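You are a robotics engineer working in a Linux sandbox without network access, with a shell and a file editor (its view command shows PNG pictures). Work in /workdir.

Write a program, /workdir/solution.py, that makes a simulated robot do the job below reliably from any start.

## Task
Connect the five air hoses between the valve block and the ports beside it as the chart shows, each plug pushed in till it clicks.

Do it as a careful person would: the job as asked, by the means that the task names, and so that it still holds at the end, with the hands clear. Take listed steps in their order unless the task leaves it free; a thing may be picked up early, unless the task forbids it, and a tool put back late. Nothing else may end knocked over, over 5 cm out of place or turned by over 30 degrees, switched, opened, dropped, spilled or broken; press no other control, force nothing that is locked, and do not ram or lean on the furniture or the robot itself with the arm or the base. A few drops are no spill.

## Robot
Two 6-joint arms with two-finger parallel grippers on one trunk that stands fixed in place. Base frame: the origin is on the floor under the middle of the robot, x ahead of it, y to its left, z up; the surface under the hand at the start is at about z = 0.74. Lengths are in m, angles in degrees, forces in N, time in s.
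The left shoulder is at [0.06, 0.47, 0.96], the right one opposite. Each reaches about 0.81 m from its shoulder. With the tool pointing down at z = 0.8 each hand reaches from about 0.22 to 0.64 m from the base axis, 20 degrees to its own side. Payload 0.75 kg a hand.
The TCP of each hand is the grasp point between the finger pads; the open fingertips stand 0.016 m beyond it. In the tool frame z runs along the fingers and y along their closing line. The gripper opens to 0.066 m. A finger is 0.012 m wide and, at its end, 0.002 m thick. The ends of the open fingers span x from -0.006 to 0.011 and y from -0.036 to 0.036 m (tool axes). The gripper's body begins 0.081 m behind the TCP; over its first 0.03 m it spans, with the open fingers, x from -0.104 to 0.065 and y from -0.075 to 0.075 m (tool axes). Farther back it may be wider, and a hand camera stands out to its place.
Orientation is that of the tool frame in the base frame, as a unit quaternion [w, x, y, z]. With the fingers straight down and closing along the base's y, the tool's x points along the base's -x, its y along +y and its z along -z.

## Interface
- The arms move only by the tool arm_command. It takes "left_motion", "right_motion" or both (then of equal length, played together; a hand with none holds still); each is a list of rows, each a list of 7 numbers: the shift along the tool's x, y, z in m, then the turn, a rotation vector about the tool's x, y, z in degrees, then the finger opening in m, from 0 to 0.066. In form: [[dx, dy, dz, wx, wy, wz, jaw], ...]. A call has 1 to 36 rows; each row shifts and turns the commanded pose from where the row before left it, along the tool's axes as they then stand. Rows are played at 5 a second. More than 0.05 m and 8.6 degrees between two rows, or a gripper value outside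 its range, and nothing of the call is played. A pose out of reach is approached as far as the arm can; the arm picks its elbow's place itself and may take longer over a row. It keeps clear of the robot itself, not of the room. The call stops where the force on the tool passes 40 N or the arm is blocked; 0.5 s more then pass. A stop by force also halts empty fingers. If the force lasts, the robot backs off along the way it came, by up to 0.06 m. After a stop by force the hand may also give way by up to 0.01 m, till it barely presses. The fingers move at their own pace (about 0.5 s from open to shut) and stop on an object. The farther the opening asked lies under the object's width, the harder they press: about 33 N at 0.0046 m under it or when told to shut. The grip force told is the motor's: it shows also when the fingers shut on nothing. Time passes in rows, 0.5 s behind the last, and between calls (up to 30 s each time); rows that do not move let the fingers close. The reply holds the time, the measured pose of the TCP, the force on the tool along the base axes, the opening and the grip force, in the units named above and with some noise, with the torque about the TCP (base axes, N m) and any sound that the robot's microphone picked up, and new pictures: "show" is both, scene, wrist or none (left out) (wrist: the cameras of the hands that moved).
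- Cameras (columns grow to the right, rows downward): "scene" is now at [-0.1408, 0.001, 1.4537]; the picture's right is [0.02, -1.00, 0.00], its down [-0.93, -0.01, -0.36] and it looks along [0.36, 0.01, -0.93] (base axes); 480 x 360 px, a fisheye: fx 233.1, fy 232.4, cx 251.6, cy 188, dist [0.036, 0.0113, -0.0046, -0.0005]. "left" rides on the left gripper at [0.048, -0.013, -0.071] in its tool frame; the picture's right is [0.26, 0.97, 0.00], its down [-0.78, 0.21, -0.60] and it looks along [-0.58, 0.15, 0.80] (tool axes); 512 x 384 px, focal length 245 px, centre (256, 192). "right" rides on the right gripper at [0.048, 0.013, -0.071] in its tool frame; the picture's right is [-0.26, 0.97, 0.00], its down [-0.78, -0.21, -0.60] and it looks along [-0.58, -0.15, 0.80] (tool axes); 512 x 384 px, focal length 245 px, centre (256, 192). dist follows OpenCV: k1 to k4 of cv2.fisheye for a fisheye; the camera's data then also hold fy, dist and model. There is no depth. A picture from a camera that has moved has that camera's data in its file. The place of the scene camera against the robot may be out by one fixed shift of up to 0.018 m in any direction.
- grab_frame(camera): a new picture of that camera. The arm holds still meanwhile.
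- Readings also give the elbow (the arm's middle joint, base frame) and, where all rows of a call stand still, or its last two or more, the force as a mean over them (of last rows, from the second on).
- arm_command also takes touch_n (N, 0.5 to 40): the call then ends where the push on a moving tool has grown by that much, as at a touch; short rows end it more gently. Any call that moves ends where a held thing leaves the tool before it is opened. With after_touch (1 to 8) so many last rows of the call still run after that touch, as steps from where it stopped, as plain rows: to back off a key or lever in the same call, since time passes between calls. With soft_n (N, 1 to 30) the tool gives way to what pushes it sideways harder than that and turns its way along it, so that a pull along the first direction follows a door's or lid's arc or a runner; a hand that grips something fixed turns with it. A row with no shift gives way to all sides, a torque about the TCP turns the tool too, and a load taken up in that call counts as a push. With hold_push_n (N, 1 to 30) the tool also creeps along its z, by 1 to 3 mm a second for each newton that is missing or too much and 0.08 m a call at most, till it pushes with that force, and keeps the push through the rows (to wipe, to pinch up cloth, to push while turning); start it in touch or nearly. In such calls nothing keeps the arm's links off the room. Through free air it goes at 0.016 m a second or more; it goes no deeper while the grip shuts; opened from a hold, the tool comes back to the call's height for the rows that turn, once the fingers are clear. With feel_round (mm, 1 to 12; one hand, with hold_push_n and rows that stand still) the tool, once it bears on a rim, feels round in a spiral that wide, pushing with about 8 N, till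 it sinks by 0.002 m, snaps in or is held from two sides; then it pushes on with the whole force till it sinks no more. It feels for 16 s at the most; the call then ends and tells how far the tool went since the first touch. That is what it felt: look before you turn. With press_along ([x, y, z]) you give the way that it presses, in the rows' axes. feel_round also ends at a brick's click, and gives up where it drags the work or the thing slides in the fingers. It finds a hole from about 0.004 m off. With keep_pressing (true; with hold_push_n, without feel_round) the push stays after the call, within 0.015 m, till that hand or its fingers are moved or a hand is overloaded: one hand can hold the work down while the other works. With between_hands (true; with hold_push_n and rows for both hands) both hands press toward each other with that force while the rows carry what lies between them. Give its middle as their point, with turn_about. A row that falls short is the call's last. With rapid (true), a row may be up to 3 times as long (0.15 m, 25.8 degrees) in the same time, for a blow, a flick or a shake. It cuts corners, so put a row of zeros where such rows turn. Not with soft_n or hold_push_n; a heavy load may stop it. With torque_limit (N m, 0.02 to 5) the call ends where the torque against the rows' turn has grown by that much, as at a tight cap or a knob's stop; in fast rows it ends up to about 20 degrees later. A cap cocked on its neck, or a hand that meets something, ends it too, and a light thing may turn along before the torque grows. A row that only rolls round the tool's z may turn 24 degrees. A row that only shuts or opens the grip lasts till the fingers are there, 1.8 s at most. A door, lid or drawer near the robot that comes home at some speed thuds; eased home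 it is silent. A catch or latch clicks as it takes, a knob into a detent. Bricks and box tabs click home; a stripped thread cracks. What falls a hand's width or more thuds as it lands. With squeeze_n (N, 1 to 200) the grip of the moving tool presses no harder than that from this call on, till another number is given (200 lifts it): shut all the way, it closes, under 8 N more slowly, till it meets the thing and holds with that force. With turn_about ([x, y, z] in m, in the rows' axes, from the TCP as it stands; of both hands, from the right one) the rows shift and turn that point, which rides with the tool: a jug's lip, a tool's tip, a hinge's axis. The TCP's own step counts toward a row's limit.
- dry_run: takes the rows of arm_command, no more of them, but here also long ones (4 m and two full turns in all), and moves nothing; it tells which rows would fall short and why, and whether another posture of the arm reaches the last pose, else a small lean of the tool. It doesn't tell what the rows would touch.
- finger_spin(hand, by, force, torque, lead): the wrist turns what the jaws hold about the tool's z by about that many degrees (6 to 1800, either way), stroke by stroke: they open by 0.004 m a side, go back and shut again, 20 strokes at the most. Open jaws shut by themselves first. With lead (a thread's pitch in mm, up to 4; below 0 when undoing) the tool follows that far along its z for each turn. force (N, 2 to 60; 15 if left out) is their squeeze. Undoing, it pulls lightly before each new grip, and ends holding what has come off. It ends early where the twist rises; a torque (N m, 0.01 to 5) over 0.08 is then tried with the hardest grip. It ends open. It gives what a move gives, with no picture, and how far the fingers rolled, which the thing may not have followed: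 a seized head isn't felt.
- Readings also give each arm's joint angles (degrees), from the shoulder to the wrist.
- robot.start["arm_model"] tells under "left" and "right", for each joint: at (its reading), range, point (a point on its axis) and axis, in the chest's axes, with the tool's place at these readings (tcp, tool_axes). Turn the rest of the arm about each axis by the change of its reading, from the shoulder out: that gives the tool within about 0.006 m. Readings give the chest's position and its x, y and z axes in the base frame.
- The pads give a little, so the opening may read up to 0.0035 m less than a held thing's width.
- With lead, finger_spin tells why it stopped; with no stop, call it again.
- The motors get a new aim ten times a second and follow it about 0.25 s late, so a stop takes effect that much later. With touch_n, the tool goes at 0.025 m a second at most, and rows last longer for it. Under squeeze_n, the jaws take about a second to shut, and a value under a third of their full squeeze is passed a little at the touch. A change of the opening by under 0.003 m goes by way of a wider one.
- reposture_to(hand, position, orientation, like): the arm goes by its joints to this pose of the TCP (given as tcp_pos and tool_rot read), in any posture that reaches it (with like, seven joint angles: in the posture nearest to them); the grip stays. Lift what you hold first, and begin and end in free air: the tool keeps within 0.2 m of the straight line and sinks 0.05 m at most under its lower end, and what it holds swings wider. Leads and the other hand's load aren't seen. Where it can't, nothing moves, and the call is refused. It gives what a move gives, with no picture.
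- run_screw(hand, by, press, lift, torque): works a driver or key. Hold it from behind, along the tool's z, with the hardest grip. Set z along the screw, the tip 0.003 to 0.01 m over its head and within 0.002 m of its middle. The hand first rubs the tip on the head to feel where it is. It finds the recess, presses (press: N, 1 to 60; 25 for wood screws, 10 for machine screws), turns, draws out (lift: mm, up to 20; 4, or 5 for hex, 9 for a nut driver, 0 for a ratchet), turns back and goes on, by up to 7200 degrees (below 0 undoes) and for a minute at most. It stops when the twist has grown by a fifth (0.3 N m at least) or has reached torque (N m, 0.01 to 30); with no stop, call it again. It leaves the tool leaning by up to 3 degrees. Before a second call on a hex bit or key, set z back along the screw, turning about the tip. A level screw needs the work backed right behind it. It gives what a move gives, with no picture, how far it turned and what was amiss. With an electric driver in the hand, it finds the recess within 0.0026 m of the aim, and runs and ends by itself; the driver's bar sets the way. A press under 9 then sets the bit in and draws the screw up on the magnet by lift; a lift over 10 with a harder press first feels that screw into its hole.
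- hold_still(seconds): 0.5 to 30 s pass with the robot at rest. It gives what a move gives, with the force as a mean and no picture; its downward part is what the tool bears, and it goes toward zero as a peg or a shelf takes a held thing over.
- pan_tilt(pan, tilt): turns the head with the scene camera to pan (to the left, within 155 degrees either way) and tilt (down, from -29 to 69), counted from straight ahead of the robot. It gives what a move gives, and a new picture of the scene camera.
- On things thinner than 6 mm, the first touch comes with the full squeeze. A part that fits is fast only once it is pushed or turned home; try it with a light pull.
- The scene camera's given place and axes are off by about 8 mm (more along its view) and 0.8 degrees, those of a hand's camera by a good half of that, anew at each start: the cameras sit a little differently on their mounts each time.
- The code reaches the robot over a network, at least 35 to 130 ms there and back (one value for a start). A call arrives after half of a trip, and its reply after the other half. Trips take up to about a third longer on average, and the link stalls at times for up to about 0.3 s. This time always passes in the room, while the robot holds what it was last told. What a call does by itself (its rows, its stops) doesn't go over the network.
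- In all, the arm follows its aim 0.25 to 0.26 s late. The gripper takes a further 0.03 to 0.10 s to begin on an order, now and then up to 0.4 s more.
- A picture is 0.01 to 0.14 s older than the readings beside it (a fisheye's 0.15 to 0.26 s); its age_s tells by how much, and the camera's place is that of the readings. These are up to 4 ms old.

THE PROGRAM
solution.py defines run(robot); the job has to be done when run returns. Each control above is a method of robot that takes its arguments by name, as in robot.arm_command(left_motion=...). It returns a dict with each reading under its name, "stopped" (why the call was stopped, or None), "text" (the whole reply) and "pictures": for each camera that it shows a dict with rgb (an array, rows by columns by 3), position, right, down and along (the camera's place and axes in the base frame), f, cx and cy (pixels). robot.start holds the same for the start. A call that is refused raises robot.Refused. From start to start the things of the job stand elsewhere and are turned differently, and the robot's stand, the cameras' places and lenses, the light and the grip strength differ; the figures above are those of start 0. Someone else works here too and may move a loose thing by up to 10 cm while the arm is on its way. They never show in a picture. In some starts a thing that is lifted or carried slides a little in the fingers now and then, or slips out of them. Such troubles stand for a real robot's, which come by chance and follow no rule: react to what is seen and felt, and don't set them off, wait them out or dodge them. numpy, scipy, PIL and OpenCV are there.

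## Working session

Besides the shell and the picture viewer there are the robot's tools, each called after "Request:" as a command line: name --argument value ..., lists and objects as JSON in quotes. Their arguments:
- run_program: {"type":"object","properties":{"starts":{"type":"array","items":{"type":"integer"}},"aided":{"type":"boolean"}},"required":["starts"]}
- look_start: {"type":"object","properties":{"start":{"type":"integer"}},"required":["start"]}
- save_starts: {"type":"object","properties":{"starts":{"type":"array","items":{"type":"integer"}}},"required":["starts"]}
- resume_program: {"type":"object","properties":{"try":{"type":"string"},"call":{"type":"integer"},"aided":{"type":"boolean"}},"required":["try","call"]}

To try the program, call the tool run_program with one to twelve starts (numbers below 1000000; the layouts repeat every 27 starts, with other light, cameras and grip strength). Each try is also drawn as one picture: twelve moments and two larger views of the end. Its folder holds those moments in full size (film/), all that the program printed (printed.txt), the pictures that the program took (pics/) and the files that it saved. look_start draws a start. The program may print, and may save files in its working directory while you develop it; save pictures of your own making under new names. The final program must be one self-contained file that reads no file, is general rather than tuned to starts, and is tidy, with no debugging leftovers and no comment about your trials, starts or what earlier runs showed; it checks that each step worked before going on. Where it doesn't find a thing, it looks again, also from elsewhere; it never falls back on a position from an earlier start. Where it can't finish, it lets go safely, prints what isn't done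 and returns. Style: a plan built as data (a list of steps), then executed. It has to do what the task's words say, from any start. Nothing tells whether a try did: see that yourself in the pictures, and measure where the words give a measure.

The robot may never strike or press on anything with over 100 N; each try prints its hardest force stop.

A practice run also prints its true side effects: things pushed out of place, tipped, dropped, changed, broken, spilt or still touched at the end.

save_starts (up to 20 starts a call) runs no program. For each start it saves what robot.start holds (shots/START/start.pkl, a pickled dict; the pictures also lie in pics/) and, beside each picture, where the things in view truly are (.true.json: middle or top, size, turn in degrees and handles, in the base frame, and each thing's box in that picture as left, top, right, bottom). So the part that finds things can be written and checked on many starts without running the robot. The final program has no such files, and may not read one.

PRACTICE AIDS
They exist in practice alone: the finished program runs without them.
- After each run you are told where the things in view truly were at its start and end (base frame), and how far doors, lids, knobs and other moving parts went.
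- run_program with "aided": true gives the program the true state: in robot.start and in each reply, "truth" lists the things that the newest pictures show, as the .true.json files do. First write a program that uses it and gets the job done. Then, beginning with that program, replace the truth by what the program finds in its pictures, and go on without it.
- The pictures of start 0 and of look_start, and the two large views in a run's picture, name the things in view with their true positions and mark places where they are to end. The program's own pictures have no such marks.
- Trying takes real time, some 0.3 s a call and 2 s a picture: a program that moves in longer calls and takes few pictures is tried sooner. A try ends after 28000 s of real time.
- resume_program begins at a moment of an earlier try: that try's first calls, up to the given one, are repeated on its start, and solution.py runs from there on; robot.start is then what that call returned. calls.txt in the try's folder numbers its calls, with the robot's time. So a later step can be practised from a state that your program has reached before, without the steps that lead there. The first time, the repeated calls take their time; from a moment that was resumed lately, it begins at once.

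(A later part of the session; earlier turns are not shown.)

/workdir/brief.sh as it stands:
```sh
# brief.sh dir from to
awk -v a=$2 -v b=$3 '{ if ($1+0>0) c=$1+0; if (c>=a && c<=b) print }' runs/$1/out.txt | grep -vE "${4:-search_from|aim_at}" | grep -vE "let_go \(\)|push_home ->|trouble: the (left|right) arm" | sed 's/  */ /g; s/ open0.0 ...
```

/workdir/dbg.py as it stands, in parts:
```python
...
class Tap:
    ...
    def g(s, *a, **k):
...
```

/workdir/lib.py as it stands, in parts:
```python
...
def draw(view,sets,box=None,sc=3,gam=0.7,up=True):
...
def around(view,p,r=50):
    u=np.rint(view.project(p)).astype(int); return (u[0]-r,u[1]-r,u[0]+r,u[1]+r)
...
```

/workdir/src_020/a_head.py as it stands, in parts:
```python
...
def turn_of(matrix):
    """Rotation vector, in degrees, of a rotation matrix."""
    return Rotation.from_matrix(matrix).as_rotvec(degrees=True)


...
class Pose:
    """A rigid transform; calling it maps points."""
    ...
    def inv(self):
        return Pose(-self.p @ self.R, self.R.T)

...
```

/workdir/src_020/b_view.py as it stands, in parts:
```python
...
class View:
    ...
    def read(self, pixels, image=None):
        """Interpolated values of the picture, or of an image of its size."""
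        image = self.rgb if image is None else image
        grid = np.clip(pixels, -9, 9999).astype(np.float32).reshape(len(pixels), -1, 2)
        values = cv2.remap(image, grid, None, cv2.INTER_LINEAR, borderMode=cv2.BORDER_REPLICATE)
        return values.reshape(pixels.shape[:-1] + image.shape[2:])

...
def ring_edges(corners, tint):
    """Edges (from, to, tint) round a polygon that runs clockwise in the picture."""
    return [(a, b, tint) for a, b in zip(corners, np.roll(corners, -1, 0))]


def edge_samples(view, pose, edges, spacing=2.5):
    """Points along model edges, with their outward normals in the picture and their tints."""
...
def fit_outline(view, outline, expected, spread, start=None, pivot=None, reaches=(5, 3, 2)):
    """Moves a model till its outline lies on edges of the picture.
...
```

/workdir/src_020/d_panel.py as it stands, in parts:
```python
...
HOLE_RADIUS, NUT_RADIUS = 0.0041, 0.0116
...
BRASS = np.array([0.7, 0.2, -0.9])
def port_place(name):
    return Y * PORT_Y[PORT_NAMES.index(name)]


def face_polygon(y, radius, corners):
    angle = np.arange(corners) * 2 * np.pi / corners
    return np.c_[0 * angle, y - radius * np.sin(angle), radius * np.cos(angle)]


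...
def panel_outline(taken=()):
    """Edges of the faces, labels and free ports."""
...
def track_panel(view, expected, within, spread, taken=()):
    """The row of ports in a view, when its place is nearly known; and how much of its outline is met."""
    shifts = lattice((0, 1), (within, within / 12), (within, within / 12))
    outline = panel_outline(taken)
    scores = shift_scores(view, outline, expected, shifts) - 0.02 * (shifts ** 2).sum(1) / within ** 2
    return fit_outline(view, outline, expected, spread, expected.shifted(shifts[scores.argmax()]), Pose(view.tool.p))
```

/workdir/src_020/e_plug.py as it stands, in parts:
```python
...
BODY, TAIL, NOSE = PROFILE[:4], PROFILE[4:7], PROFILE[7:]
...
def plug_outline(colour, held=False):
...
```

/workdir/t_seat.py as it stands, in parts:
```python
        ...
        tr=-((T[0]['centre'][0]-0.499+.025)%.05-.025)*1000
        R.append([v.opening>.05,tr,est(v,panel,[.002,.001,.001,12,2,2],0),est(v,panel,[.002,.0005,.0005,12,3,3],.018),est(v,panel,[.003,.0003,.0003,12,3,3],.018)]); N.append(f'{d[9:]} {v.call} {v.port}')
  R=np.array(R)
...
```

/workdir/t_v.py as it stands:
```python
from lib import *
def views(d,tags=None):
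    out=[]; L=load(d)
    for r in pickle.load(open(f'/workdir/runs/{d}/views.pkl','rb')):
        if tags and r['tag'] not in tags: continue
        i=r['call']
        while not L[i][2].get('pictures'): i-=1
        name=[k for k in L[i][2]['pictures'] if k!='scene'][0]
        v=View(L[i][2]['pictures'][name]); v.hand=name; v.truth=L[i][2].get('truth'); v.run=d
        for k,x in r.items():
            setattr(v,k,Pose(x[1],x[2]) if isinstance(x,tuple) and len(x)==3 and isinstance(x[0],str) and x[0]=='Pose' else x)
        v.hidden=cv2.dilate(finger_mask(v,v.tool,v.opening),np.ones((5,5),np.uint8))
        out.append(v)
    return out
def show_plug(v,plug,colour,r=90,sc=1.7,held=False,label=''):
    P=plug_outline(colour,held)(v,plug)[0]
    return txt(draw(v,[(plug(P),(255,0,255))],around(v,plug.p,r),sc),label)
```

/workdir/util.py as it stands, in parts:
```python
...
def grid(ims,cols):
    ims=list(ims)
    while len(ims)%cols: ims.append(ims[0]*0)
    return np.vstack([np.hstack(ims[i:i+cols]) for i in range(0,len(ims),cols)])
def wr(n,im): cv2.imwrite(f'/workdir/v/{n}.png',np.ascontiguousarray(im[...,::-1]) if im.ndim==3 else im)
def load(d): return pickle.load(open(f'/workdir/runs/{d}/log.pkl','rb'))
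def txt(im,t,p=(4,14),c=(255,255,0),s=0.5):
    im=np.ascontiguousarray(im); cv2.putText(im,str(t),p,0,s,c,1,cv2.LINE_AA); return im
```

View /workdir/v/a.png

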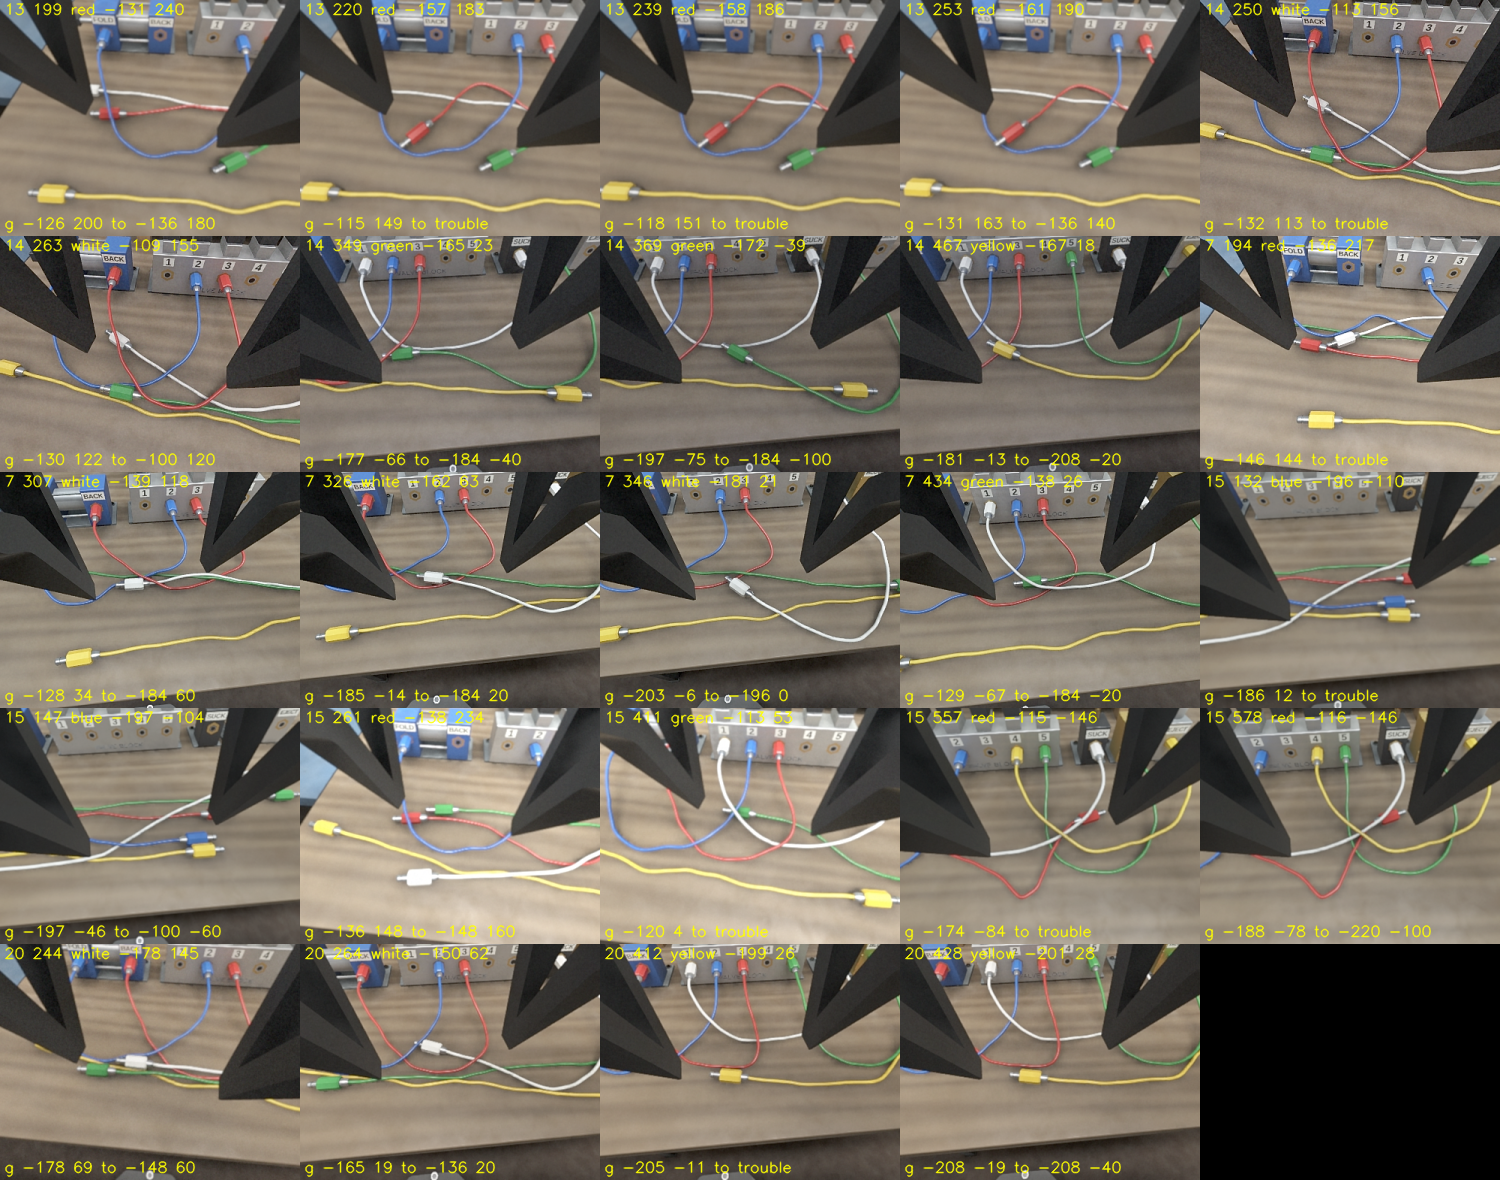

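```bash
cd /workdir && cat > t_drag.py <<'E'
from t_v import *
import re
for d in sorted(glob.glob('runs/'+sys.argv[1]+'*')):
    d=d[5:]; L=load(d); T=open(f'runs/{d}/out.txt').read().split('\n'); o=[]
    for j,l in enumerate(T):
        if 'spot_hose' in l and 'G(' in T[j+1]:
            c=int(l.split()[0]); g=re.search(r'G\((\w) f\d+ (p\S+ l\S+)',T[j+1]); h={'l':'left','r':'right'}[g[1]]; i=c+1
            jaw=lambda i:(L[i][1].get(h+'_motion') or [[9]*7])[-1][6]
            while i<c+14 and not (jaw(i)<.004 or L[i][2].get('pictures')): i+=1
            if jaw(i)>.004: o.append('-'); continue
            k=i
            while jaw(k)<.004 or jaw(k)==9: k+=1
            r=lambda i,n:L[i][2][h+'_'+n]
            ok=r(k-1,'grasp_force')>1.5
            o.append(f"{'' if ok else 'X'}{c} {g[2]} Fz{r(i-2,'contact_force')[2]:.0f},{r(i-1,'contact_force')[2]:.0f},{r(i,'contact_force')[2]:.0f} o"+'/'.join(f"{r(n,'opening')*1e3:.1f}" for n in range(i,min(k,i+3 if not ok else i+1)))+f" F{r(i,'grasp_force'):.0f}")
    print(d[9:],' | '.join(o))
E
python t_drag.py 020
```

```text
0 X64 p18 l-32 Fz3,5,1 o2.6/3.3/3.3 F33 | X88 p-12 l-24 Fz13,6,1 o2.9/2.6/3.3 F32
13 65 p-12 l0 Fz8,0,-0 o2.8 F31 | 200 p0 l0 Fz19,0,-0 o3.4 F5 | 221 p-12 l0 Fz17,5,0 o3.7 F3 | X240 p-12 l4 Fz18,5,-0 o4.0 F0 | 254 p0 l4 Fz15,6,2 o3.4 F5
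14 251 p0 l0 Fz20,2,1 o2.4 F23 | 264 p18 l0 Fz17,3,1 o3.5 F4 | 350 p0 l0 Fz8,1,4 o3.5 F4 | 370 p0 l0 Fz10,1,1 o3.5 F4 | 468 p0 l-4 Fz9,6,2 o3.5 F4
15 - | 148 p0 l-8 Fz16,3,2 o3.6 F5 | 262 p0 l0 Fz17,5,3 o3.6 F4 | 413 p0 l0 Fz11,5,3 o3.6 F5 | - | 579 p0 l8 Fz11,2,-0 o3.6 F4
20 35 p-12 l-28 Fz12,0,-0 o2.5 F22 | 246 p0 l0 Fz13,2,2 o3.9 F3 | 265 p0 l0 Fz16,8,4 o3.9 F6 | X413 p0 l0 Fz19,4,1 o2.5/2.8/2.8 F22 | 429 p0 l-4 Fz13,1,1 o3.6 F4
22 83 p0 l-28 Fz8,-1,0 o3.6 F6 | 223 p0 l0 Fz12,1,0 o3.4 F5 | 437 p0 l0 Fz14,-0,0 o3.6 F4 | 567 p0 l0 Fz8,3,-1 o3.4 F4
25 195 p0 l0 Fz21,10,4 o3.5 F2
6 133 p0 l0 Fz7,2,1 o3.6 F4 | 317 p-12 l0 Fz26,10,-0 o2.5 F17
7 77 p-12 l-32 Fz20,6,0 o3.2 F5 | X195 p0 l0 Fz12,6,1 o2.9/2.9/2.9 F20 | 308 p0 l0 Fz15,3,4 o3.6 F5 | 327 p0 l-4 Fz15,7,2 o3.6 F4 | 347 p-12 l-4 Fz15,3,0 o3.6 F4 | 435 p0 l0 Fz19,8,6 o3.6 F5
9 83 p0 l-28 Fz10,0,0 o3.5 F6 | - | X293 p0 l-8 Fz15,4,1 o2.4 F0 | 371 p0 l-8 Fz8,1,0 o3.5 F5 | X491 p0 l0 Fz14,4,1 o3.5/3.5/3.5 F3 | 514 p0 l0 Fz6,1,0 o3.5 F4
```

```bash
cd /workdir && python - <<'E'
from util import *
for d in sorted(glob.glob('runs/020*'))[:6]:
    L=load(d[5:]); F=[];oor=0
    for n,k,r in L[1:]:
        if 'out of reach' in r['text']: oor+=1
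        if n!='arm_command' or not r.get('pictures'): continue
        h='left' if k.get('left_motion') else 'right'
        if r[h+'_opening']>.03: F.append(r[h+'_contact_force'])
    F=np.array(F); print(d[9:],len(F),F.std(0),np.abs(F).max(0),oor)
print([k for k in load('020_start0')[468][2] if 'left' not in k])
E
grep -h "go ->" runs/020_start{22,9,6,7,13,14,20}/out.txt | grep -vE "open0.0(1[89]|2|13)" | cut -c1-110 | head -30; sh brief.sh 020_start22 345 470 "aim_at|feed|choose|search_from -> [^a-z]*$" 120
```

```text
start0 170 [2.5678 3.2767 1.2568] [7.  8.8 3.7] 82
start13 106 [3.1894 3.9532 1.1372] [7.5 9.3 2.7] 0
start14 100 [2.653  3.6549 1.2652] [6.9 7.9 2.9] 0
start15 159 [3.1342 4.4601 1.1724] [8.2 9.2 3.2] 1
start20 94 [2.5311 3.6405 1.1811] [7.3 6.9 2.7] 0
start22 169 [3.2775 4.1101 1.1643] [8.2 9.6 3.2] 0
['stopped', 'text', 'time', 'right_tcp_pos', 'right_tool_rot', 'right_contact_force', 'right_moment', 'right_opening', 'right_grasp_force', 'right_joint angles', 'right_elbow', 'right hand out of reach, approached as far as the arm can', "right joints allow a turn about the tool's z of", 'chest position', 'chest axes', 'head pan, tilt', 'truth', 'pictures']
 378    go ->  off[ 27.8 -12.    4. ] 3 F[ 3.3 -4.   1.3] open0.0157 q[ 55.  44.  79.  14.  37. -22.] want[ 58
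 612    go ->  off[-0.2 -2.6 -7.4] 1 F[-5.8  3.6 -0.2] open0.0661
 614    go ->  off[ 3.1 -2.8 -5.7] 0 F[-7.6  8.2  0.3] open0.0661
  92    go -> False off[ 0.9 -2.1  2.4] 0 F[-0.4  0.5  1.9] open0.0035
 255    go ->  off[ 3.8 -0.2  8.6] 1 F[-3.4  5.4 13.3] open0.0175
 260    go -> False off[-0.6 -1.1  3.5] 0 F[-2.5  1.9  4.5] open0.015
 296      go -> False off[-1.1 -1.4  4.8] 0 F[-6.8  7.8 13. ] open0.0126
 383    go -> True off[0.2 1.6 0.9] 0 F[ 3.2 -6.3  3.9] open0.0035
 142    go -> False off[-2.7  0.1  1.4] 0 F[ 0.7 -1.8  2.8] open0.0036
 338    go -> True off[-0.7 -0.1  3.2] 0 F[-1.  -1.8  6.1] open0.0036
 443    go ->  off[11.1 -3.3  2.8] 1 F[ 6.5 -3.2  3. ] open0.0032
 444    go -> False off[11.8 -4.5  3.8] 2 F[11.1  0.6  3.3] open0.0032 q[ 39.  26. 118.   1.  35. -37.] want[ 
 249      go ->  off[-0.9  2.3  7.1] 0 F[-6.4 -9.  12.8] open0.0084
 273      go ->  off[ 9.7 -1.2  3.7] 1 F[ 9.1  5.4 -1.9] open0.0034
 367 search_from -> (-0.2 0) g0.71<-92 56 7.8 h72 t-0>
 369 pick (green <-92 56 7.8 h72 t-0> (5 1))
 370 spot_plug -> <-90 58 8.4 h77 t0> crowd0.01 err[-2. 0.9 -3.1] 0 tilt90
 372 go -> False off[2.5 1.2 4.6] 1 F[-0.9 -1.6 3. ] open0.0291
 374 go -> off[2.1 4.5 8.8] 2 F[-0.9 -2. 5. ] open0.0188
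 377 pick -> False held[3. 0. 8.] p22 met0.4 open0.016 err[-1.8 3.3 4.7] 4 tilt85
 377 set_down (green (5 1))
 378 go -> off[ 27.8 -12. 4. ] 3 F[ 3.3 -4. 1.3] open0.0157 q[ 55. 44. 79. 14. 37. -22.] want[ 58. 45. 79. 15. 38. -22.]
 trouble: the hose is caught
 393 search_from -> (-0.13 0.08) g0.56<-149 47 6.9 h59 t-0>
 405 pick (green <-149 47 6.9 h59 t-0> (5 1))
 trouble: the green plug is no longer where it was seen
 trouble: no loose green plug is to be seen
 431 search_from -> (-0.2 0.31) y0.92<-234 305 7.7 h92 t1>
 433 search_from -> (-0.2 -0.16) y0.88<-221 -156 7.6 h-86 t-0>
 433 pick (yellow <-221 -156 7.6 h-86 t-0> (EJECT -1))
 434 spot_plug -> <-220 -158 12.4 h-89 t-3> crowd0.13 err[ 0.7 -1.6 0.9] -0 tilt90
 434 is_covered -> COVERED
 434 pick_by_hose (yellow <-220 -158 12.4 h-89 t-3>)
 437 spot_hose -> <-223 -64 6.0 h89 t0>
 439 go -> False off[-0.3 0.1 3.3] 0 F[ -6.4 -11. 12.4] open0.019
 443 close_on -> open0.0036
 444 pick -> False held[97.5 -4.6 6. ] p0 met0.4 open0.0036 err[ 2.9 -51.3 21.8] -1 tilt73
 444 set_down (yellow (EJECT -1))
 448 set_down -> <-172 -120 8.0 h-90 t0>
 451 search_from -> (-0.2 0.31) y0.90<-227 337 7.9 h98 t-0>
 453 search_from -> (-0.2 -0.16) y0.81<-213 -112 7.4 h-111 t1>
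 453 pick (yellow <-213 -112 7.4 h-111 t1> (EJECT -1))
 454 spot_plug -> <-212 -112 17.6 h-119 t-2> crowd0.03 err[ 1.3 -0.1 2.1] 1 tilt93
 460 pick -> True held[ 0.6 -0. 9.9] p16 met0.69 open0.0154 err[-0.2 -1.2 -0.4] 5 tilt93
 460 push_home (yellow EJECT)
 461 ! None the held thing left the tool; the comm 
 467 search_from -> (-0.2 0.31) y0.91<-221 302 7.8 h96 t1>
 469 search_from -> (-0.2 -0.16) y0.77<-145 -151 7.4 h-78 t0>
 469 pick (yellow <-145 -151 7.4 h-78 t0> (EJECT -1))
 470 spot_plug -> <-145 -151 12.0 h-72 t-0> crowd0.00 err[0.5 1. 0.6] 0 tilt90
```

```bash
cd /workdir && python - <<'E'
from util import *
ims=[]
for d,cs in (('020_start22',(367,370,377,383,393,406)),('020_start9',())):
    L=load(d)
    if not cs: cs=[v['call'] for v in pickle.load(open(f'runs/{d}/views.pkl','rb')) if v['tag']=='nospot']+[252,258]
    for c in cs:
        while not L[c][2].get('pictures'): c-=1
        p=list(L[c][2]['pictures'].values())[0]
        ims.append(txt(cv2.resize((255*(p['rgb']/255.)**.7).astype(np.uint8)[::-1,::-1],(384,288),interpolation=cv2.INTER_AREA),f'{d[9:]} {c}'))
wr('a',grid(ims,4))
E
sh brief.sh 020_start9 245 335 "aim_at|feed|choose|search_from -> [^a-z]*$" 110
```

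```text
 248 search_from -> (-0.2 0.155) w0.85<-149 133 7.8 h131 t-1>
 250 search_from -> (-0.2 -0.32) w0.84<-167 -261 7.3 h-119 t2>
 250 pick (white <-149 133 7.8 h131 t-1> (1 1))
 251 spot_plug -> <-157 135 5.6 h124 t-5> crowd0.16 err[-6.6 2.7 -8.2] -0 tilt82
 253 go -> False off[ 1.4 -0.3 2.7] 0 F[-4.7 5.3 5.6] open0.029
 255 go -> off[ 3.8 -0.2 8.6] 1 F[-3.4 5.4 13.3] open0.0175
 trouble: another hose lies between the fingers
 260 go -> False off[-0.6 -1.1 3.5] 0 F[-2.5 1.9 4.5] open0.015
 264 search_from -> (-0.2 0.155) w0.83<-151 134 7.8 h137 t-0> w0.57<-155 141 8.2 h118 t-0>
 266 search_from -> (-0.2 -0.32) w0.78<-167 -261 6.9 h-129 t3>
 266 pick (white <-151 134 7.8 h137 t-0> (1 1))
 268 spot_plug -> <-156 147 3.5 h137 t-1> crowd0.07 err[ -3. 14.9 -14.2] 8 tilt81
 268 pick_by_hose (white <-156 147 3.5 h137 t-1>)
 271 spot_hose -> <-125 102 6.0 h135 t0>
 273 go -> False off[ 0.7 -2.8 7.4] 1 F[-5.1 6.2 12.2] open0.0189
 trouble: something is in the fingers' way
 275 search_from -> (-0.2 0.155) w0.83<-159 129 7.8 h141 t1>
 277 search_from -> (-0.2 -0.32) w0.76<-168 -261 7.0 h-130 t2>
 277 pick (white <-159 129 7.8 h141 t1> (1 1))
 trouble: the white plug is no longer where it was seen
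 281 search_from -> (-0.2 0.155) w0.76<-159 129 7.4 h133 t1>
 283 search_from -> (-0.2 -0.32) w0.74<-168 -261 7.1 h-130 t2>
 284 search_from -> (-0.2 0.31) w0.72<-158 126 8.9 h134 t-1>
 286 search_from -> (-0.2 0) w0.74<-160 132 8.3 h146 t-0>
 287 search_from -> (-0.2 -0.16) w0.73<-167 -266 7.7 h-122 t0> w0.56<-46 -43 7.6 h90 t0>
 287 pick (white <-159 129 7.4 h133 t1> (1 1))
 289 spot_plug -> <-170 132 7.1 h129 t-4> crowd0.11 err[-9.6 4.4 -7.7] -2 tilt74
 289 is_covered -> COVERED
 289 pick_by_hose (white <-170 132 7.1 h129 t-4>)
 293 spot_hose -> <-128 99 6.0 h135 t0>
 296 go -> False off[-1.1 -1.4 4.8] 0 F[-6.8 7.8 13. ] open0.0126
 trouble: the fingers do not hold the thing
 303 search_from -> (-0.2 0.155) w0.76<-160 130 7.5 h138 t1>
 305 search_from -> (-0.2 -0.32) w0.75<-167 -260 7.1 h-129 t2>
 306 search_from -> (-0.2 0.31) w0.77<-160 126 9.1 h127 t-3>
 308 search_from -> (-0.2 0) w0.71<-160 131 8.4 h140 t-0>
 309 search_from -> (-0.2 -0.16) w0.72<-168 -266 7.6 h-122 t-0> w0.60<-46 -43 7.8 h91 t0>
 309 pick (white <-167 -260 7.1 h-129 t2> (SUCK -1))
 310 spot_plug -> <-168 -262 12.4 h-125 t0> crowd0.00 err[3.4 2.8 0.7] -0 tilt90
 316 pick -> True held[ 1.5 -0.2 13.9] p44 met0.44 open0.0157 err[-0. -1. -1.] -2 tilt91
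 316 push_home (white SUCK)
```

View /workdir/v/a.png

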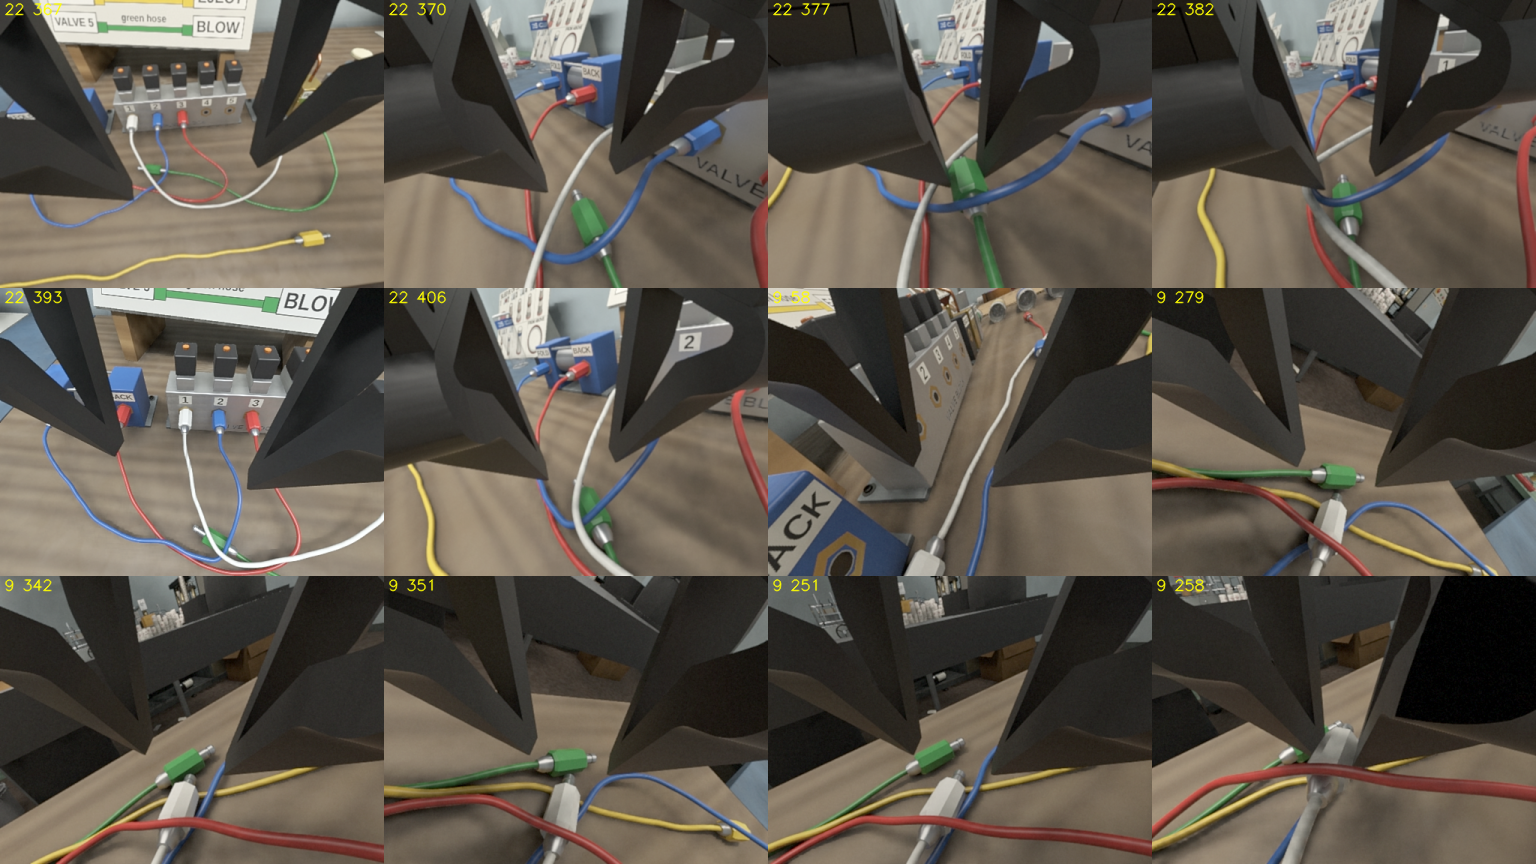

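```bash
cd /workdir && cat > t_seat2.py <<'E'
from t_v import *
ims=[]
V=[v for v in views('020_start7',['seated']) if v.call in (552,553,554,567,551)]+[v for v in views('020_start22',['seated']) if v.call in (532,)]
for v in V:
    panel,met=track_panel(v,v.panel,0.005,[0.002]*3+[0.5]*3,v.taken); home=panel*Pose(port_place(v.port)-X*BODY[-1,0]); o=[]
    for out in (0,.002,.004,.006):
        plug,met=fit_outline(v,plug_outline(v.colour),home*Pose(X*-out),[.002,.0006,.0006,12,3,3],pivot=home*Pose(X*.018),reaches=(3,2,2)); e=home.inv()*plug
        o.append((met,plug,f'{met:.2f} {(e(X*.018)*1e3-[18,0,0]).round(1)} {turn_of(e.R).round()}'))
    print(v.call,*[x[2] for x in o],sep=' | ')
    plug=max(o,key=lambda x:x[0])[1]; nut=edge_samples(v,panel,ring_edges(face_polygon(port_place(v.port)[1],NUT_RADIUS,6),BRASS),2)[0]
    ims.append(txt(draw(v,[(plug(plug_outline(v.colour)(v,plug)[0]),(255,0,255)),(panel(nut),(0,255,255)),(panel(panel_outline(v.taken)(v,panel)[0]),(0,255,255))],around(v,v.panel(port_place(v.port)-X*.008),55),4),f'{v.call} {v.port}'))
wr('a',grid(ims,3))
E
python t_seat2.py
```

```text
551 | 0.68 [ 0.8 -0.1  0. ] [ 3. -0.  0.] | 0.68 [ 0.7 -0.1  0.1] [3. 0. 0.] | 0.34 [-5.5 -0.5  0. ] [ 2.  1. -1.] | 0.34 [-5.7 -0.4  0.2] [ 2.  1. -1.]
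552 | 0.56 [-2.1 -0.1  0.2] [-5.  2. -1.] | 0.58 [-2.6 -0.   0.5] [-3.  3. -1.] | 0.59 [-3.1  0.1  0.8] [-2.  4. -1.] | 0.34 [-6.2 -0.1  0.6] [-14.   3.   1.]
553 | 0.62 [0.2 0.3 0.4] [-10.  -3.  -2.] | 0.67 [-3.1  0.4  0.4] [-3.  4. -1.] | 0.64 [-3.1  0.3  0.6] [-5.  3. -1.] | 0.60 [-3.9  0.5  0.7] [-5.  3. -0.]
554 | 0.58 [-0.3 -0.5  0.4] [ 3. -4. -0.] | 0.65 [-2.6 -0.4  0.2] [-1.  2. -1.] | 0.66 [-2.8 -0.4  0.4] [-1.  2. -2.] | 0.39 [-6.3 -0.1  0.1] [-1.  1. -0.]
567 | 0.63 [0.3 0.1 0.2] [ 5.  4. -1.] | 0.46 [-1.3  0.2  0.1] [ 5.  2. -0.] | 0.40 [-4.1  0.2  0.1] [ 6.  2. -0.] | 0.39 [-5.5  0.1  0.4] [ 5.  4. -1.]
532 | 0.66 [-0.1 -0.3 -0. ] [-7.  4.  1.] | 0.63 [-0.2 -0.3  0.2] [-7.  3.  1.] | 0.38 [-3.4 -0.2  0.2] [-9. -1.  1.] | 0.35 [-6.1 -0.1  0.2] [-8.  1.  2.]
```

View /workdir/v/a.png

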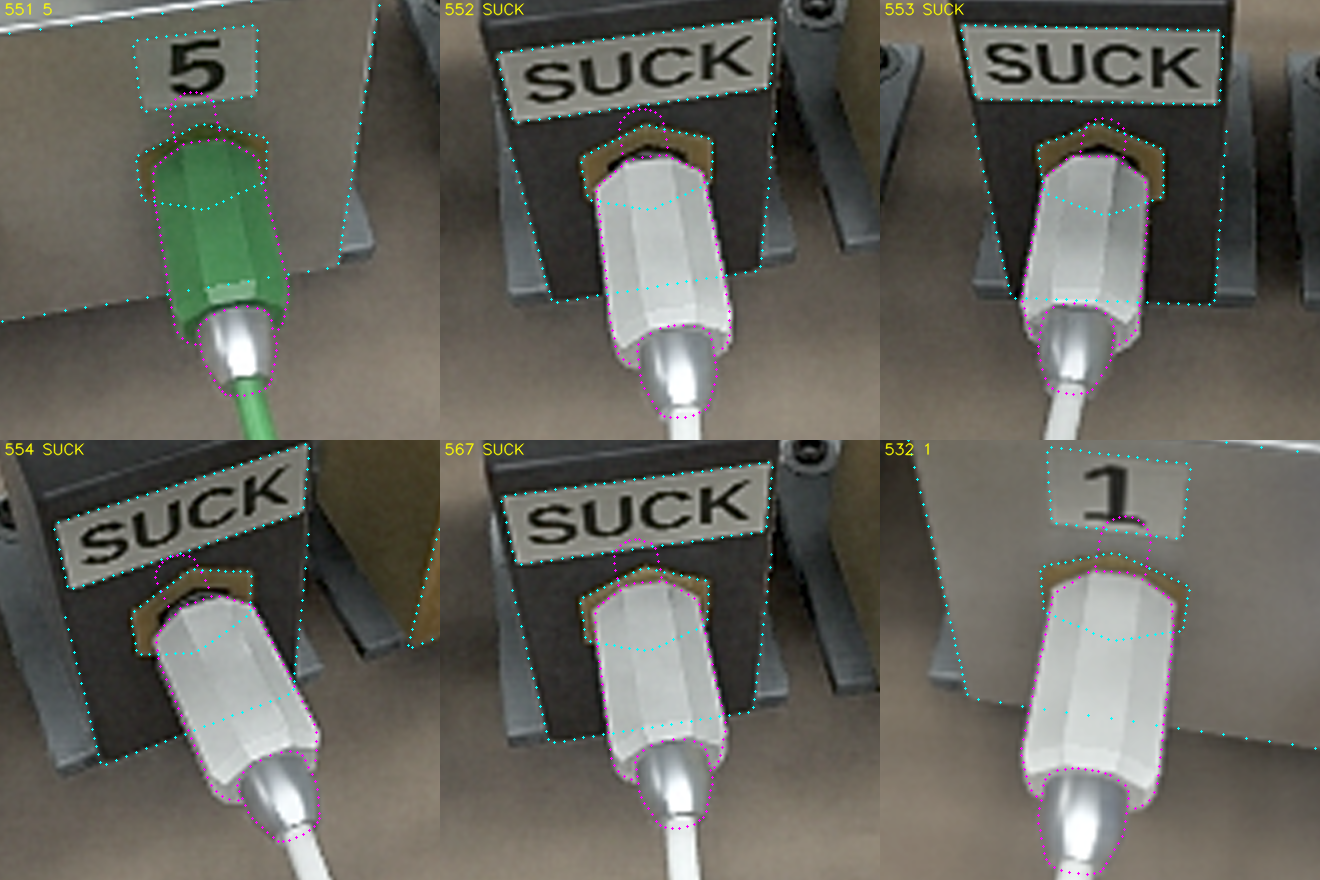

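```bash
cd /workdir && wc -l src/*.py dbg.py && cat src/a_head.py src/b_view.py src/c_fingers.py
```

```text
  119 src/a_head.py
  139 src/b_view.py
   35 src/c_fingers.py
  123 src/d_panel.py
  203 src/e_plug.py
  183 src/f_hand.py
   33 src/g_cal.py
   62 src/g_room.py
  198 src/h_cell.py
  488 src/i_job.py
  112 dbg.py
 1695 total
"""Connects five air hoses between the valve block and the ports beside it."""
from itertools import product

import cv2
import numpy as np
from scipy import ndimage as ndi
from scipy.optimize import least_squares
from scipy.spatial.transform import Rotation

X, Y, Z = np.eye(3)
TABLE = 0.74


# ---------------------------------------------------------------- geometry

def unit(v):
    v = np.asarray(v, float)
    return v / (np.linalg.norm(v, axis=-1, keepdims=True) + 1e-12)


def turn(vector):
    """Rotation matrix of a rotation vector in degrees."""
    return cv2.Rodrigues(np.radians(np.asarray(vector, float)))[0]


def turn_of(matrix):
    """Rotation vector, in degrees, of a rotation matrix."""
    return Rotation.from_matrix(matrix).as_rotvec(degrees=True)


def angle_about(axis, a, b):
    """The turn about an axis, in degrees, that brings a nearest to b."""
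    return np.degrees(np.arctan2(np.linalg.det([axis, a, b]), a @ b - (a @ axis) * (b @ axis)))


def heading_of(direction):
    return angle_about(Z, X, direction)


class Pose:
    """A rigid transform; calling it maps points."""

    def __init__(self, p=(0, 0, 0), R=np.eye(3)):
        self.p, self.R = np.array(p, float), np.array(R, float)

    def __call__(self, points):
        return np.asarray(points, float) @ self.R.T + self.p

    def __mul__(self, other):
        return Pose(self(other.p), self.R @ other.R)

    def inv(self):
        return Pose(-self.p @ self.R, self.R.T)

    def shifted(self, by):
        return Pose(self.p + by, self.R)

    def gap_to(self, other):
        """Shift (m) and turn (degrees) that lead to the other pose."""
        return np.r_[other.p - self.p, turn_of(other.R @ self.R.T)]

    def moved(self, gap):
        return Pose(self.p + gap[:3], turn(gap[3:]) @ self.R)


class Kinematics:
    """One arm's chain of joints, built from the robot's own model."""

    def __init__(self, model, chest):
        self.used = [i for i, axis in enumerate(model["axis"]) if any(axis)]
        self.home = np.array(model["at"])[self.used]
        self.range = np.array(model["range"])[self.used]
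        self.points = chest(np.array(model["point"])[self.used])
        self.axes = unit(np.array(model["axis"])[self.used]) @ chest.R.T
        tool_axes = Rotation.from_matrix(np.array(model["tool_axes"]).T).as_matrix()
        self.tool = chest * Pose(model["tcp"], tool_axes)

    def forward(self, q):
        """The tool's pose, and its Jacobian (m and degrees for each degree)."""
        chain, points, axes = Pose(), [], []
        for point, axis, angle in zip(self.points, self.axes, q - self.home):
            points.append(chain(point))
            axes.append(chain.R @ axis)
            R = turn(axis * angle)
            chain = chain * Pose(point - R @ point, R)
        tool = chain * self.tool
        return tool, np.c_[np.radians(np.cross(axes, tool.p - points)), axes].T

    def refine(self, q, pose, joints=6):
        """Joint angles near q that reach the pose; with three joints, its position only."""
        q, weight = np.array(q, float), np.r_[np.full(3, 200.0), np.ones(3)]
        for _ in range(12):
            tool, jacobian = self.forward(q)
            gap, jacobian = (tool.gap_to(pose) * weight)[:joints], (jacobian * weight[:, None])[:joints, :joints]
            if np.abs(gap).max() < 0.02:
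                break
            step = np.linalg.solve(jacobian.T @ jacobian + 0.003 * np.eye(joints), jacobian.T @ gap)
            q[:joints] += step * min(1, 15 / np.abs(step).max())
        return q

    def posture(self, pose):
        """Joint angles that reach the pose with the elbow up and the wrist bent down, or None."""
        (shoulder, elbow, wrist), axes = self.points[[1, 2, 4]], self.axes
        motion = pose * self.tool.inv()
        reach, upper, fore = motion(wrist) - shoulder, elbow - shoulder, wrist - elbow
        bend = (reach @ reach - upper @ upper - fore @ fore) / (2 * np.linalg.norm(upper) * np.linalg.norm(fore))
        if abs(bend) > 1:
            return None
        by = np.zeros(6)
        by[0] = angle_about(axes[0], upper + fore, reach)
        by[2] = np.degrees(np.arccos(bend)) - angle_about(axes[2], upper, fore)
        swing, fold = turn(axes[0] * by[0]), turn(axes[2] * by[2])
        by[1] = angle_about(axes[1], upper + fold @ fore, reach @ swing)
        rest = (swing @ turn(axes[1] * by[1]) @ fold).T @ motion.R
        by[3] = angle_about(axes[3], axes[5], rest @ axes[5])
        rest = turn(axes[3] * -by[3]) @ rest
        by[4] = angle_about(axes[4], axes[5], rest @ axes[5])
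        by[5] = angle_about(axes[5], axes[4], turn(axes[4] * -by[4]) @ rest @ axes[4])
        return (self.home + by + 180) % 360 - 180


# ---------------------------------------------------------------- pictures

BRIGHT, DARK, ANY = np.full(3, 1 / 3), np.full(3, -1 / 3), np.zeros(3)


class View:
    """A picture with the pose of its camera in the base frame."""

    def __init__(self, picture):
        self.data = picture
        self.rgb = cv2.GaussianBlur(np.asarray(picture["rgb"], np.float32), (0, 0), 0.6)
        self.soft = np.log(cv2.GaussianBlur(self.rgb, (0, 0), 1.2) + 8)
        axes = np.array([picture["right"], picture["down"], picture["along"]]).T
        self.pose = Pose(picture["position"], Rotation.from_matrix(axes).as_matrix())
        self.focal = np.array([picture["f"], picture.get("fy", picture["f"])])
        self.centre = np.array([picture["cx"], picture["cy"]]) - 0.5
        self.hidden, self.masks = np.zeros(self.rgb.shape[:2], np.uint8), None

    def project(self, points):
        c = self.pose.inv()(points)
        if "dist" in self.data:
            r = np.hypot(c[..., :1], c[..., 1:2]) + 1e-12
            angle = np.arctan2(r, c[..., 2:])
            bent = angle * np.polyval([*self.data["dist"][::-1], 1], angle ** 2)
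            return self.centre + self.focal * c[..., :2] * bent / r
        return self.centre + self.focal * c[..., :2] / np.maximum(c[..., 2:], 1e-3)

    def rays(self, pixels):
        flat = (np.asarray(pixels, float) - self.centre) / self.focal
        return unit(np.concatenate([flat, np.ones_like(flat[..., :1])], -1)) @ self.pose.R.T

    def read(self, pixels, image=None):
        """Interpolated values of the picture, or of an image of its size."""
        image = self.rgb if image is None else image
        grid = np.clip(pixels, -9, 9999).astype(np.float32).reshape(len(pixels), -1, 2)
        values = cv2.remap(image, grid, None, cv2.INTER_LINEAR, borderMode=cv2.BORDER_REPLICATE)
        return values.reshape(pixels.shape[:-1] + image.shape[2:])

    def shows(self, pixels):
        """Whether pixels lie in the picture and clear of the fingers."""
        size = np.array(self.hidden.shape[::-1])
        inside = ((pixels > 2) & (pixels < size - 3)).all(-1)
        index = np.clip(np.rint(pixels), 0, size - 1).astype(int)
        return inside & (self.hidden[index[..., 1], index[..., 0]] == 0)


def ring_edges(corners, tint):
    """Edges (from, to, tint) round a polygon that runs clockwise in the picture."""
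    return [(a, b, tint) for a, b in zip(corners, np.roll(corners, -1, 0))]


def edge_samples(view, pose, edges, spacing=2.5):
    """Points along model edges, with their outward normals in the picture and their tints."""
    a, b, tint = (np.array(column, float) for column in zip(*edges))
    run = view.project(pose(b)) - view.project(pose(a))
    count = np.clip(np.rint(np.linalg.norm(run, axis=1) / spacing), 1, 60).astype(int)
    edge = np.repeat(np.arange(len(a)), count)
    share = np.concatenate([(np.arange(n) + 0.5) / n for n in count])[:, None]
    points = a[edge] + (b - a)[edge] * share
    run = unit(view.project(pose(points + (b - a)[edge] * 0.01)) - view.project(pose(points)))
    return points, np.c_[run[:, 1], -run[:, 0]], tint[edge]


def edge_peaks(view, pixels, normals, tints, reach):
    """Offsets and strengths of the steps met along each normal.

    A tint weighs the log colour channels: by it the inside has to exceed the outside."""
    offsets = np.arange(-reach - 2.5, reach + 2.6, 0.5)
    line = pixels[:, None] + offsets[None, :, None] * normals[:, None]
    side = (normals[:, ::-1] * [1, -1])[:, None]
    colour = sum(view.read(line + k * side) for k in (-1, 0, 1)) / 3
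    slope = np.linalg.norm(colour[:, 6:-2] - colour[:, 2:-6], axis=2)
    log = np.log(colour + 8)
    change = np.einsum("nkc,nc->nk", log[:, :-10] - log[:, 10:], tints)
    gate = np.where(tints.any(1)[:, None], np.clip(change / 0.2, 0, 1), 1)
    before, here, after = slope[:, :-2], slope[:, 1:-1], slope[:, 2:]
    contrast = here / (colour[:, 5:-5].mean(2) + 25)
    strength = gate * contrast ** 2 / (contrast ** 2 + 0.12 ** 2) * ((here >= before) & (here > after))
    shift = 0.25 * (after - before) / np.maximum(2 * here - before - after, 1e-6)
    return offsets[5:-5] + np.clip(shift, -0.25, 0.25), strength


def displaced(pose, state, pivot):
    """The pose after a shift and a turn given in the pivot's axes."""
    return pivot * Pose(state[:3], turn(state[3:6])) * pivot.inv() * pose


def fit_outline(view, outline, expected, spread, start=None, pivot=None, reaches=(5, 3, 2)):
    """Moves a model till its outline lies on edges of the picture.

    The pose may leave the expected one by about `spread`: three shifts and three turns in the
    axes of `pivot`; a seventh number frees the view's focal length as well.
    Returns the pose and the share of the outline that is met."""
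    pivot = pivot or expected
    pose, spread, focal = start or expected, np.array(spread, float), view.focal
    local = pivot.inv() * pose * expected.inv() * pivot
    state = np.r_[local.p, turn_of(local.R), 0][:len(spread)]
    for reach in reaches:
        points, normals, tints = outline(view, pose)
        if len(points) < 8:
            return pose, 0.0
        pixels = view.project(pose(points))
        offsets, strength = edge_peaks(view, pixels, normals, tints, reach)

        def across(state):
            view.focal = focal * (1 + state[6:].sum())
            return ((view.project(displaced(expected, state, pivot)(points)) - pixels) * normals).sum(1)

        slopes = np.array([across(state + step * 0.01) * 100 for step in np.diag(spread)]).T
        for width in np.geomspace(0.6 * reach, 0.7, 6):
            miss = offsets - across(state)[:, None]
            weight = strength * np.exp(-0.5 * (miss / width) ** 2)
            miss = (weight * miss).sum(1) / (weight.sum(1) + 1e-9)
            met = weight.max(1)
            weighted = slopes.T * met / 1.5
            state += spread * np.linalg.solve(weighted @ slopes + np.eye(len(state)), weighted @ miss - state / spread)
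        across(state)
        pose = displaced(expected, state, pivot)
    return pose, float(met.mean())


def shift_scores(view, outline, pose, shifts):
    """For each of many shifts of the model, how much of its outline falls on fitting contrast."""
    points, normals, tints = outline(view, pose)
    if len(points) < 8:
        return np.zeros(len(shifts))
    points, normals, tints = (column[::len(points) // 90 + 1] for column in (points, normals, tints))
    pixels = view.project(pose(points) + shifts[:, None])
    step = view.read(pixels - 2 * normals, view.soft) - view.read(pixels + 2 * normals, view.soft)
    contrast = np.where(tints.any(1), (step * tints).sum(2), 0.5 * np.abs(step).mean(2))
    return np.tanh(contrast / 0.4).mean(1)


def lattice(*ranges):
    """All points of a grid given as (half width, step) along x, y and z."""
    axes = [np.arange(-half, half + step / 2, step) for half, step in ranges]
    return np.stack(np.meshgrid(*axes), -1).reshape(-1, len(axes))


# ---------------------------------------------------------------- the fingers

# Silhouette of one finger in the tool frame; y counts outward from its pad.
FINGER_EDGE = np.array([[-0.0194, 0.0047, -0.03], [-0.0026, 0.0, 0.0157],
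                        [0.0073, 0.0001, 0.016], [0.0070, 0.0021, 0.016], [0.0142, 0.0179, -0.02]])
FINGER_ROOT = np.array([[x, y, z] for x, inner, outer, z in (
    (-0.0194, 0.0047, 0.022, -0.03), (0.0142, 0.0037, 0.018, -0.02), (0.0235, 0.006, 0.027, -0.043),
    (0.0235, 0.007, 0.03, -0.055), (-0.026, 0.008, 0.03, -0.06)) for y in (inner, outer)])


def finger_points(points, opening, side):
    return (points + [0, opening / 2, 0]) * [1, side, 1]


def finger_outline(opening):
    def outline(view, pose):
        edges = []
        for side in (1, -1):
            chain = finger_points(FINGER_EDGE, opening, side)[::side]
            edges += [(a, b, DARK) for a, b in zip(chain, chain[1:])]
        points, normals, tints = edge_samples(view, pose, edges)
        seen = view.shows(view.project(pose(points)))
        return points[seen], normals[seen], tints[seen]
    return outline


def finger_mask(view, tool, opening):
    mask = np.zeros_like(view.hidden)
    for side in (1, -1):
        for part in (FINGER_EDGE, FINGER_ROOT):
            pixels = np.clip(view.project(tool(finger_points(part, opening, side))), -2e4, 2e4)
            cv2.fillConvexPoly(mask, cv2.convexHull(np.rint(pixels).astype(np.int32)), 1)
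    return mask
```

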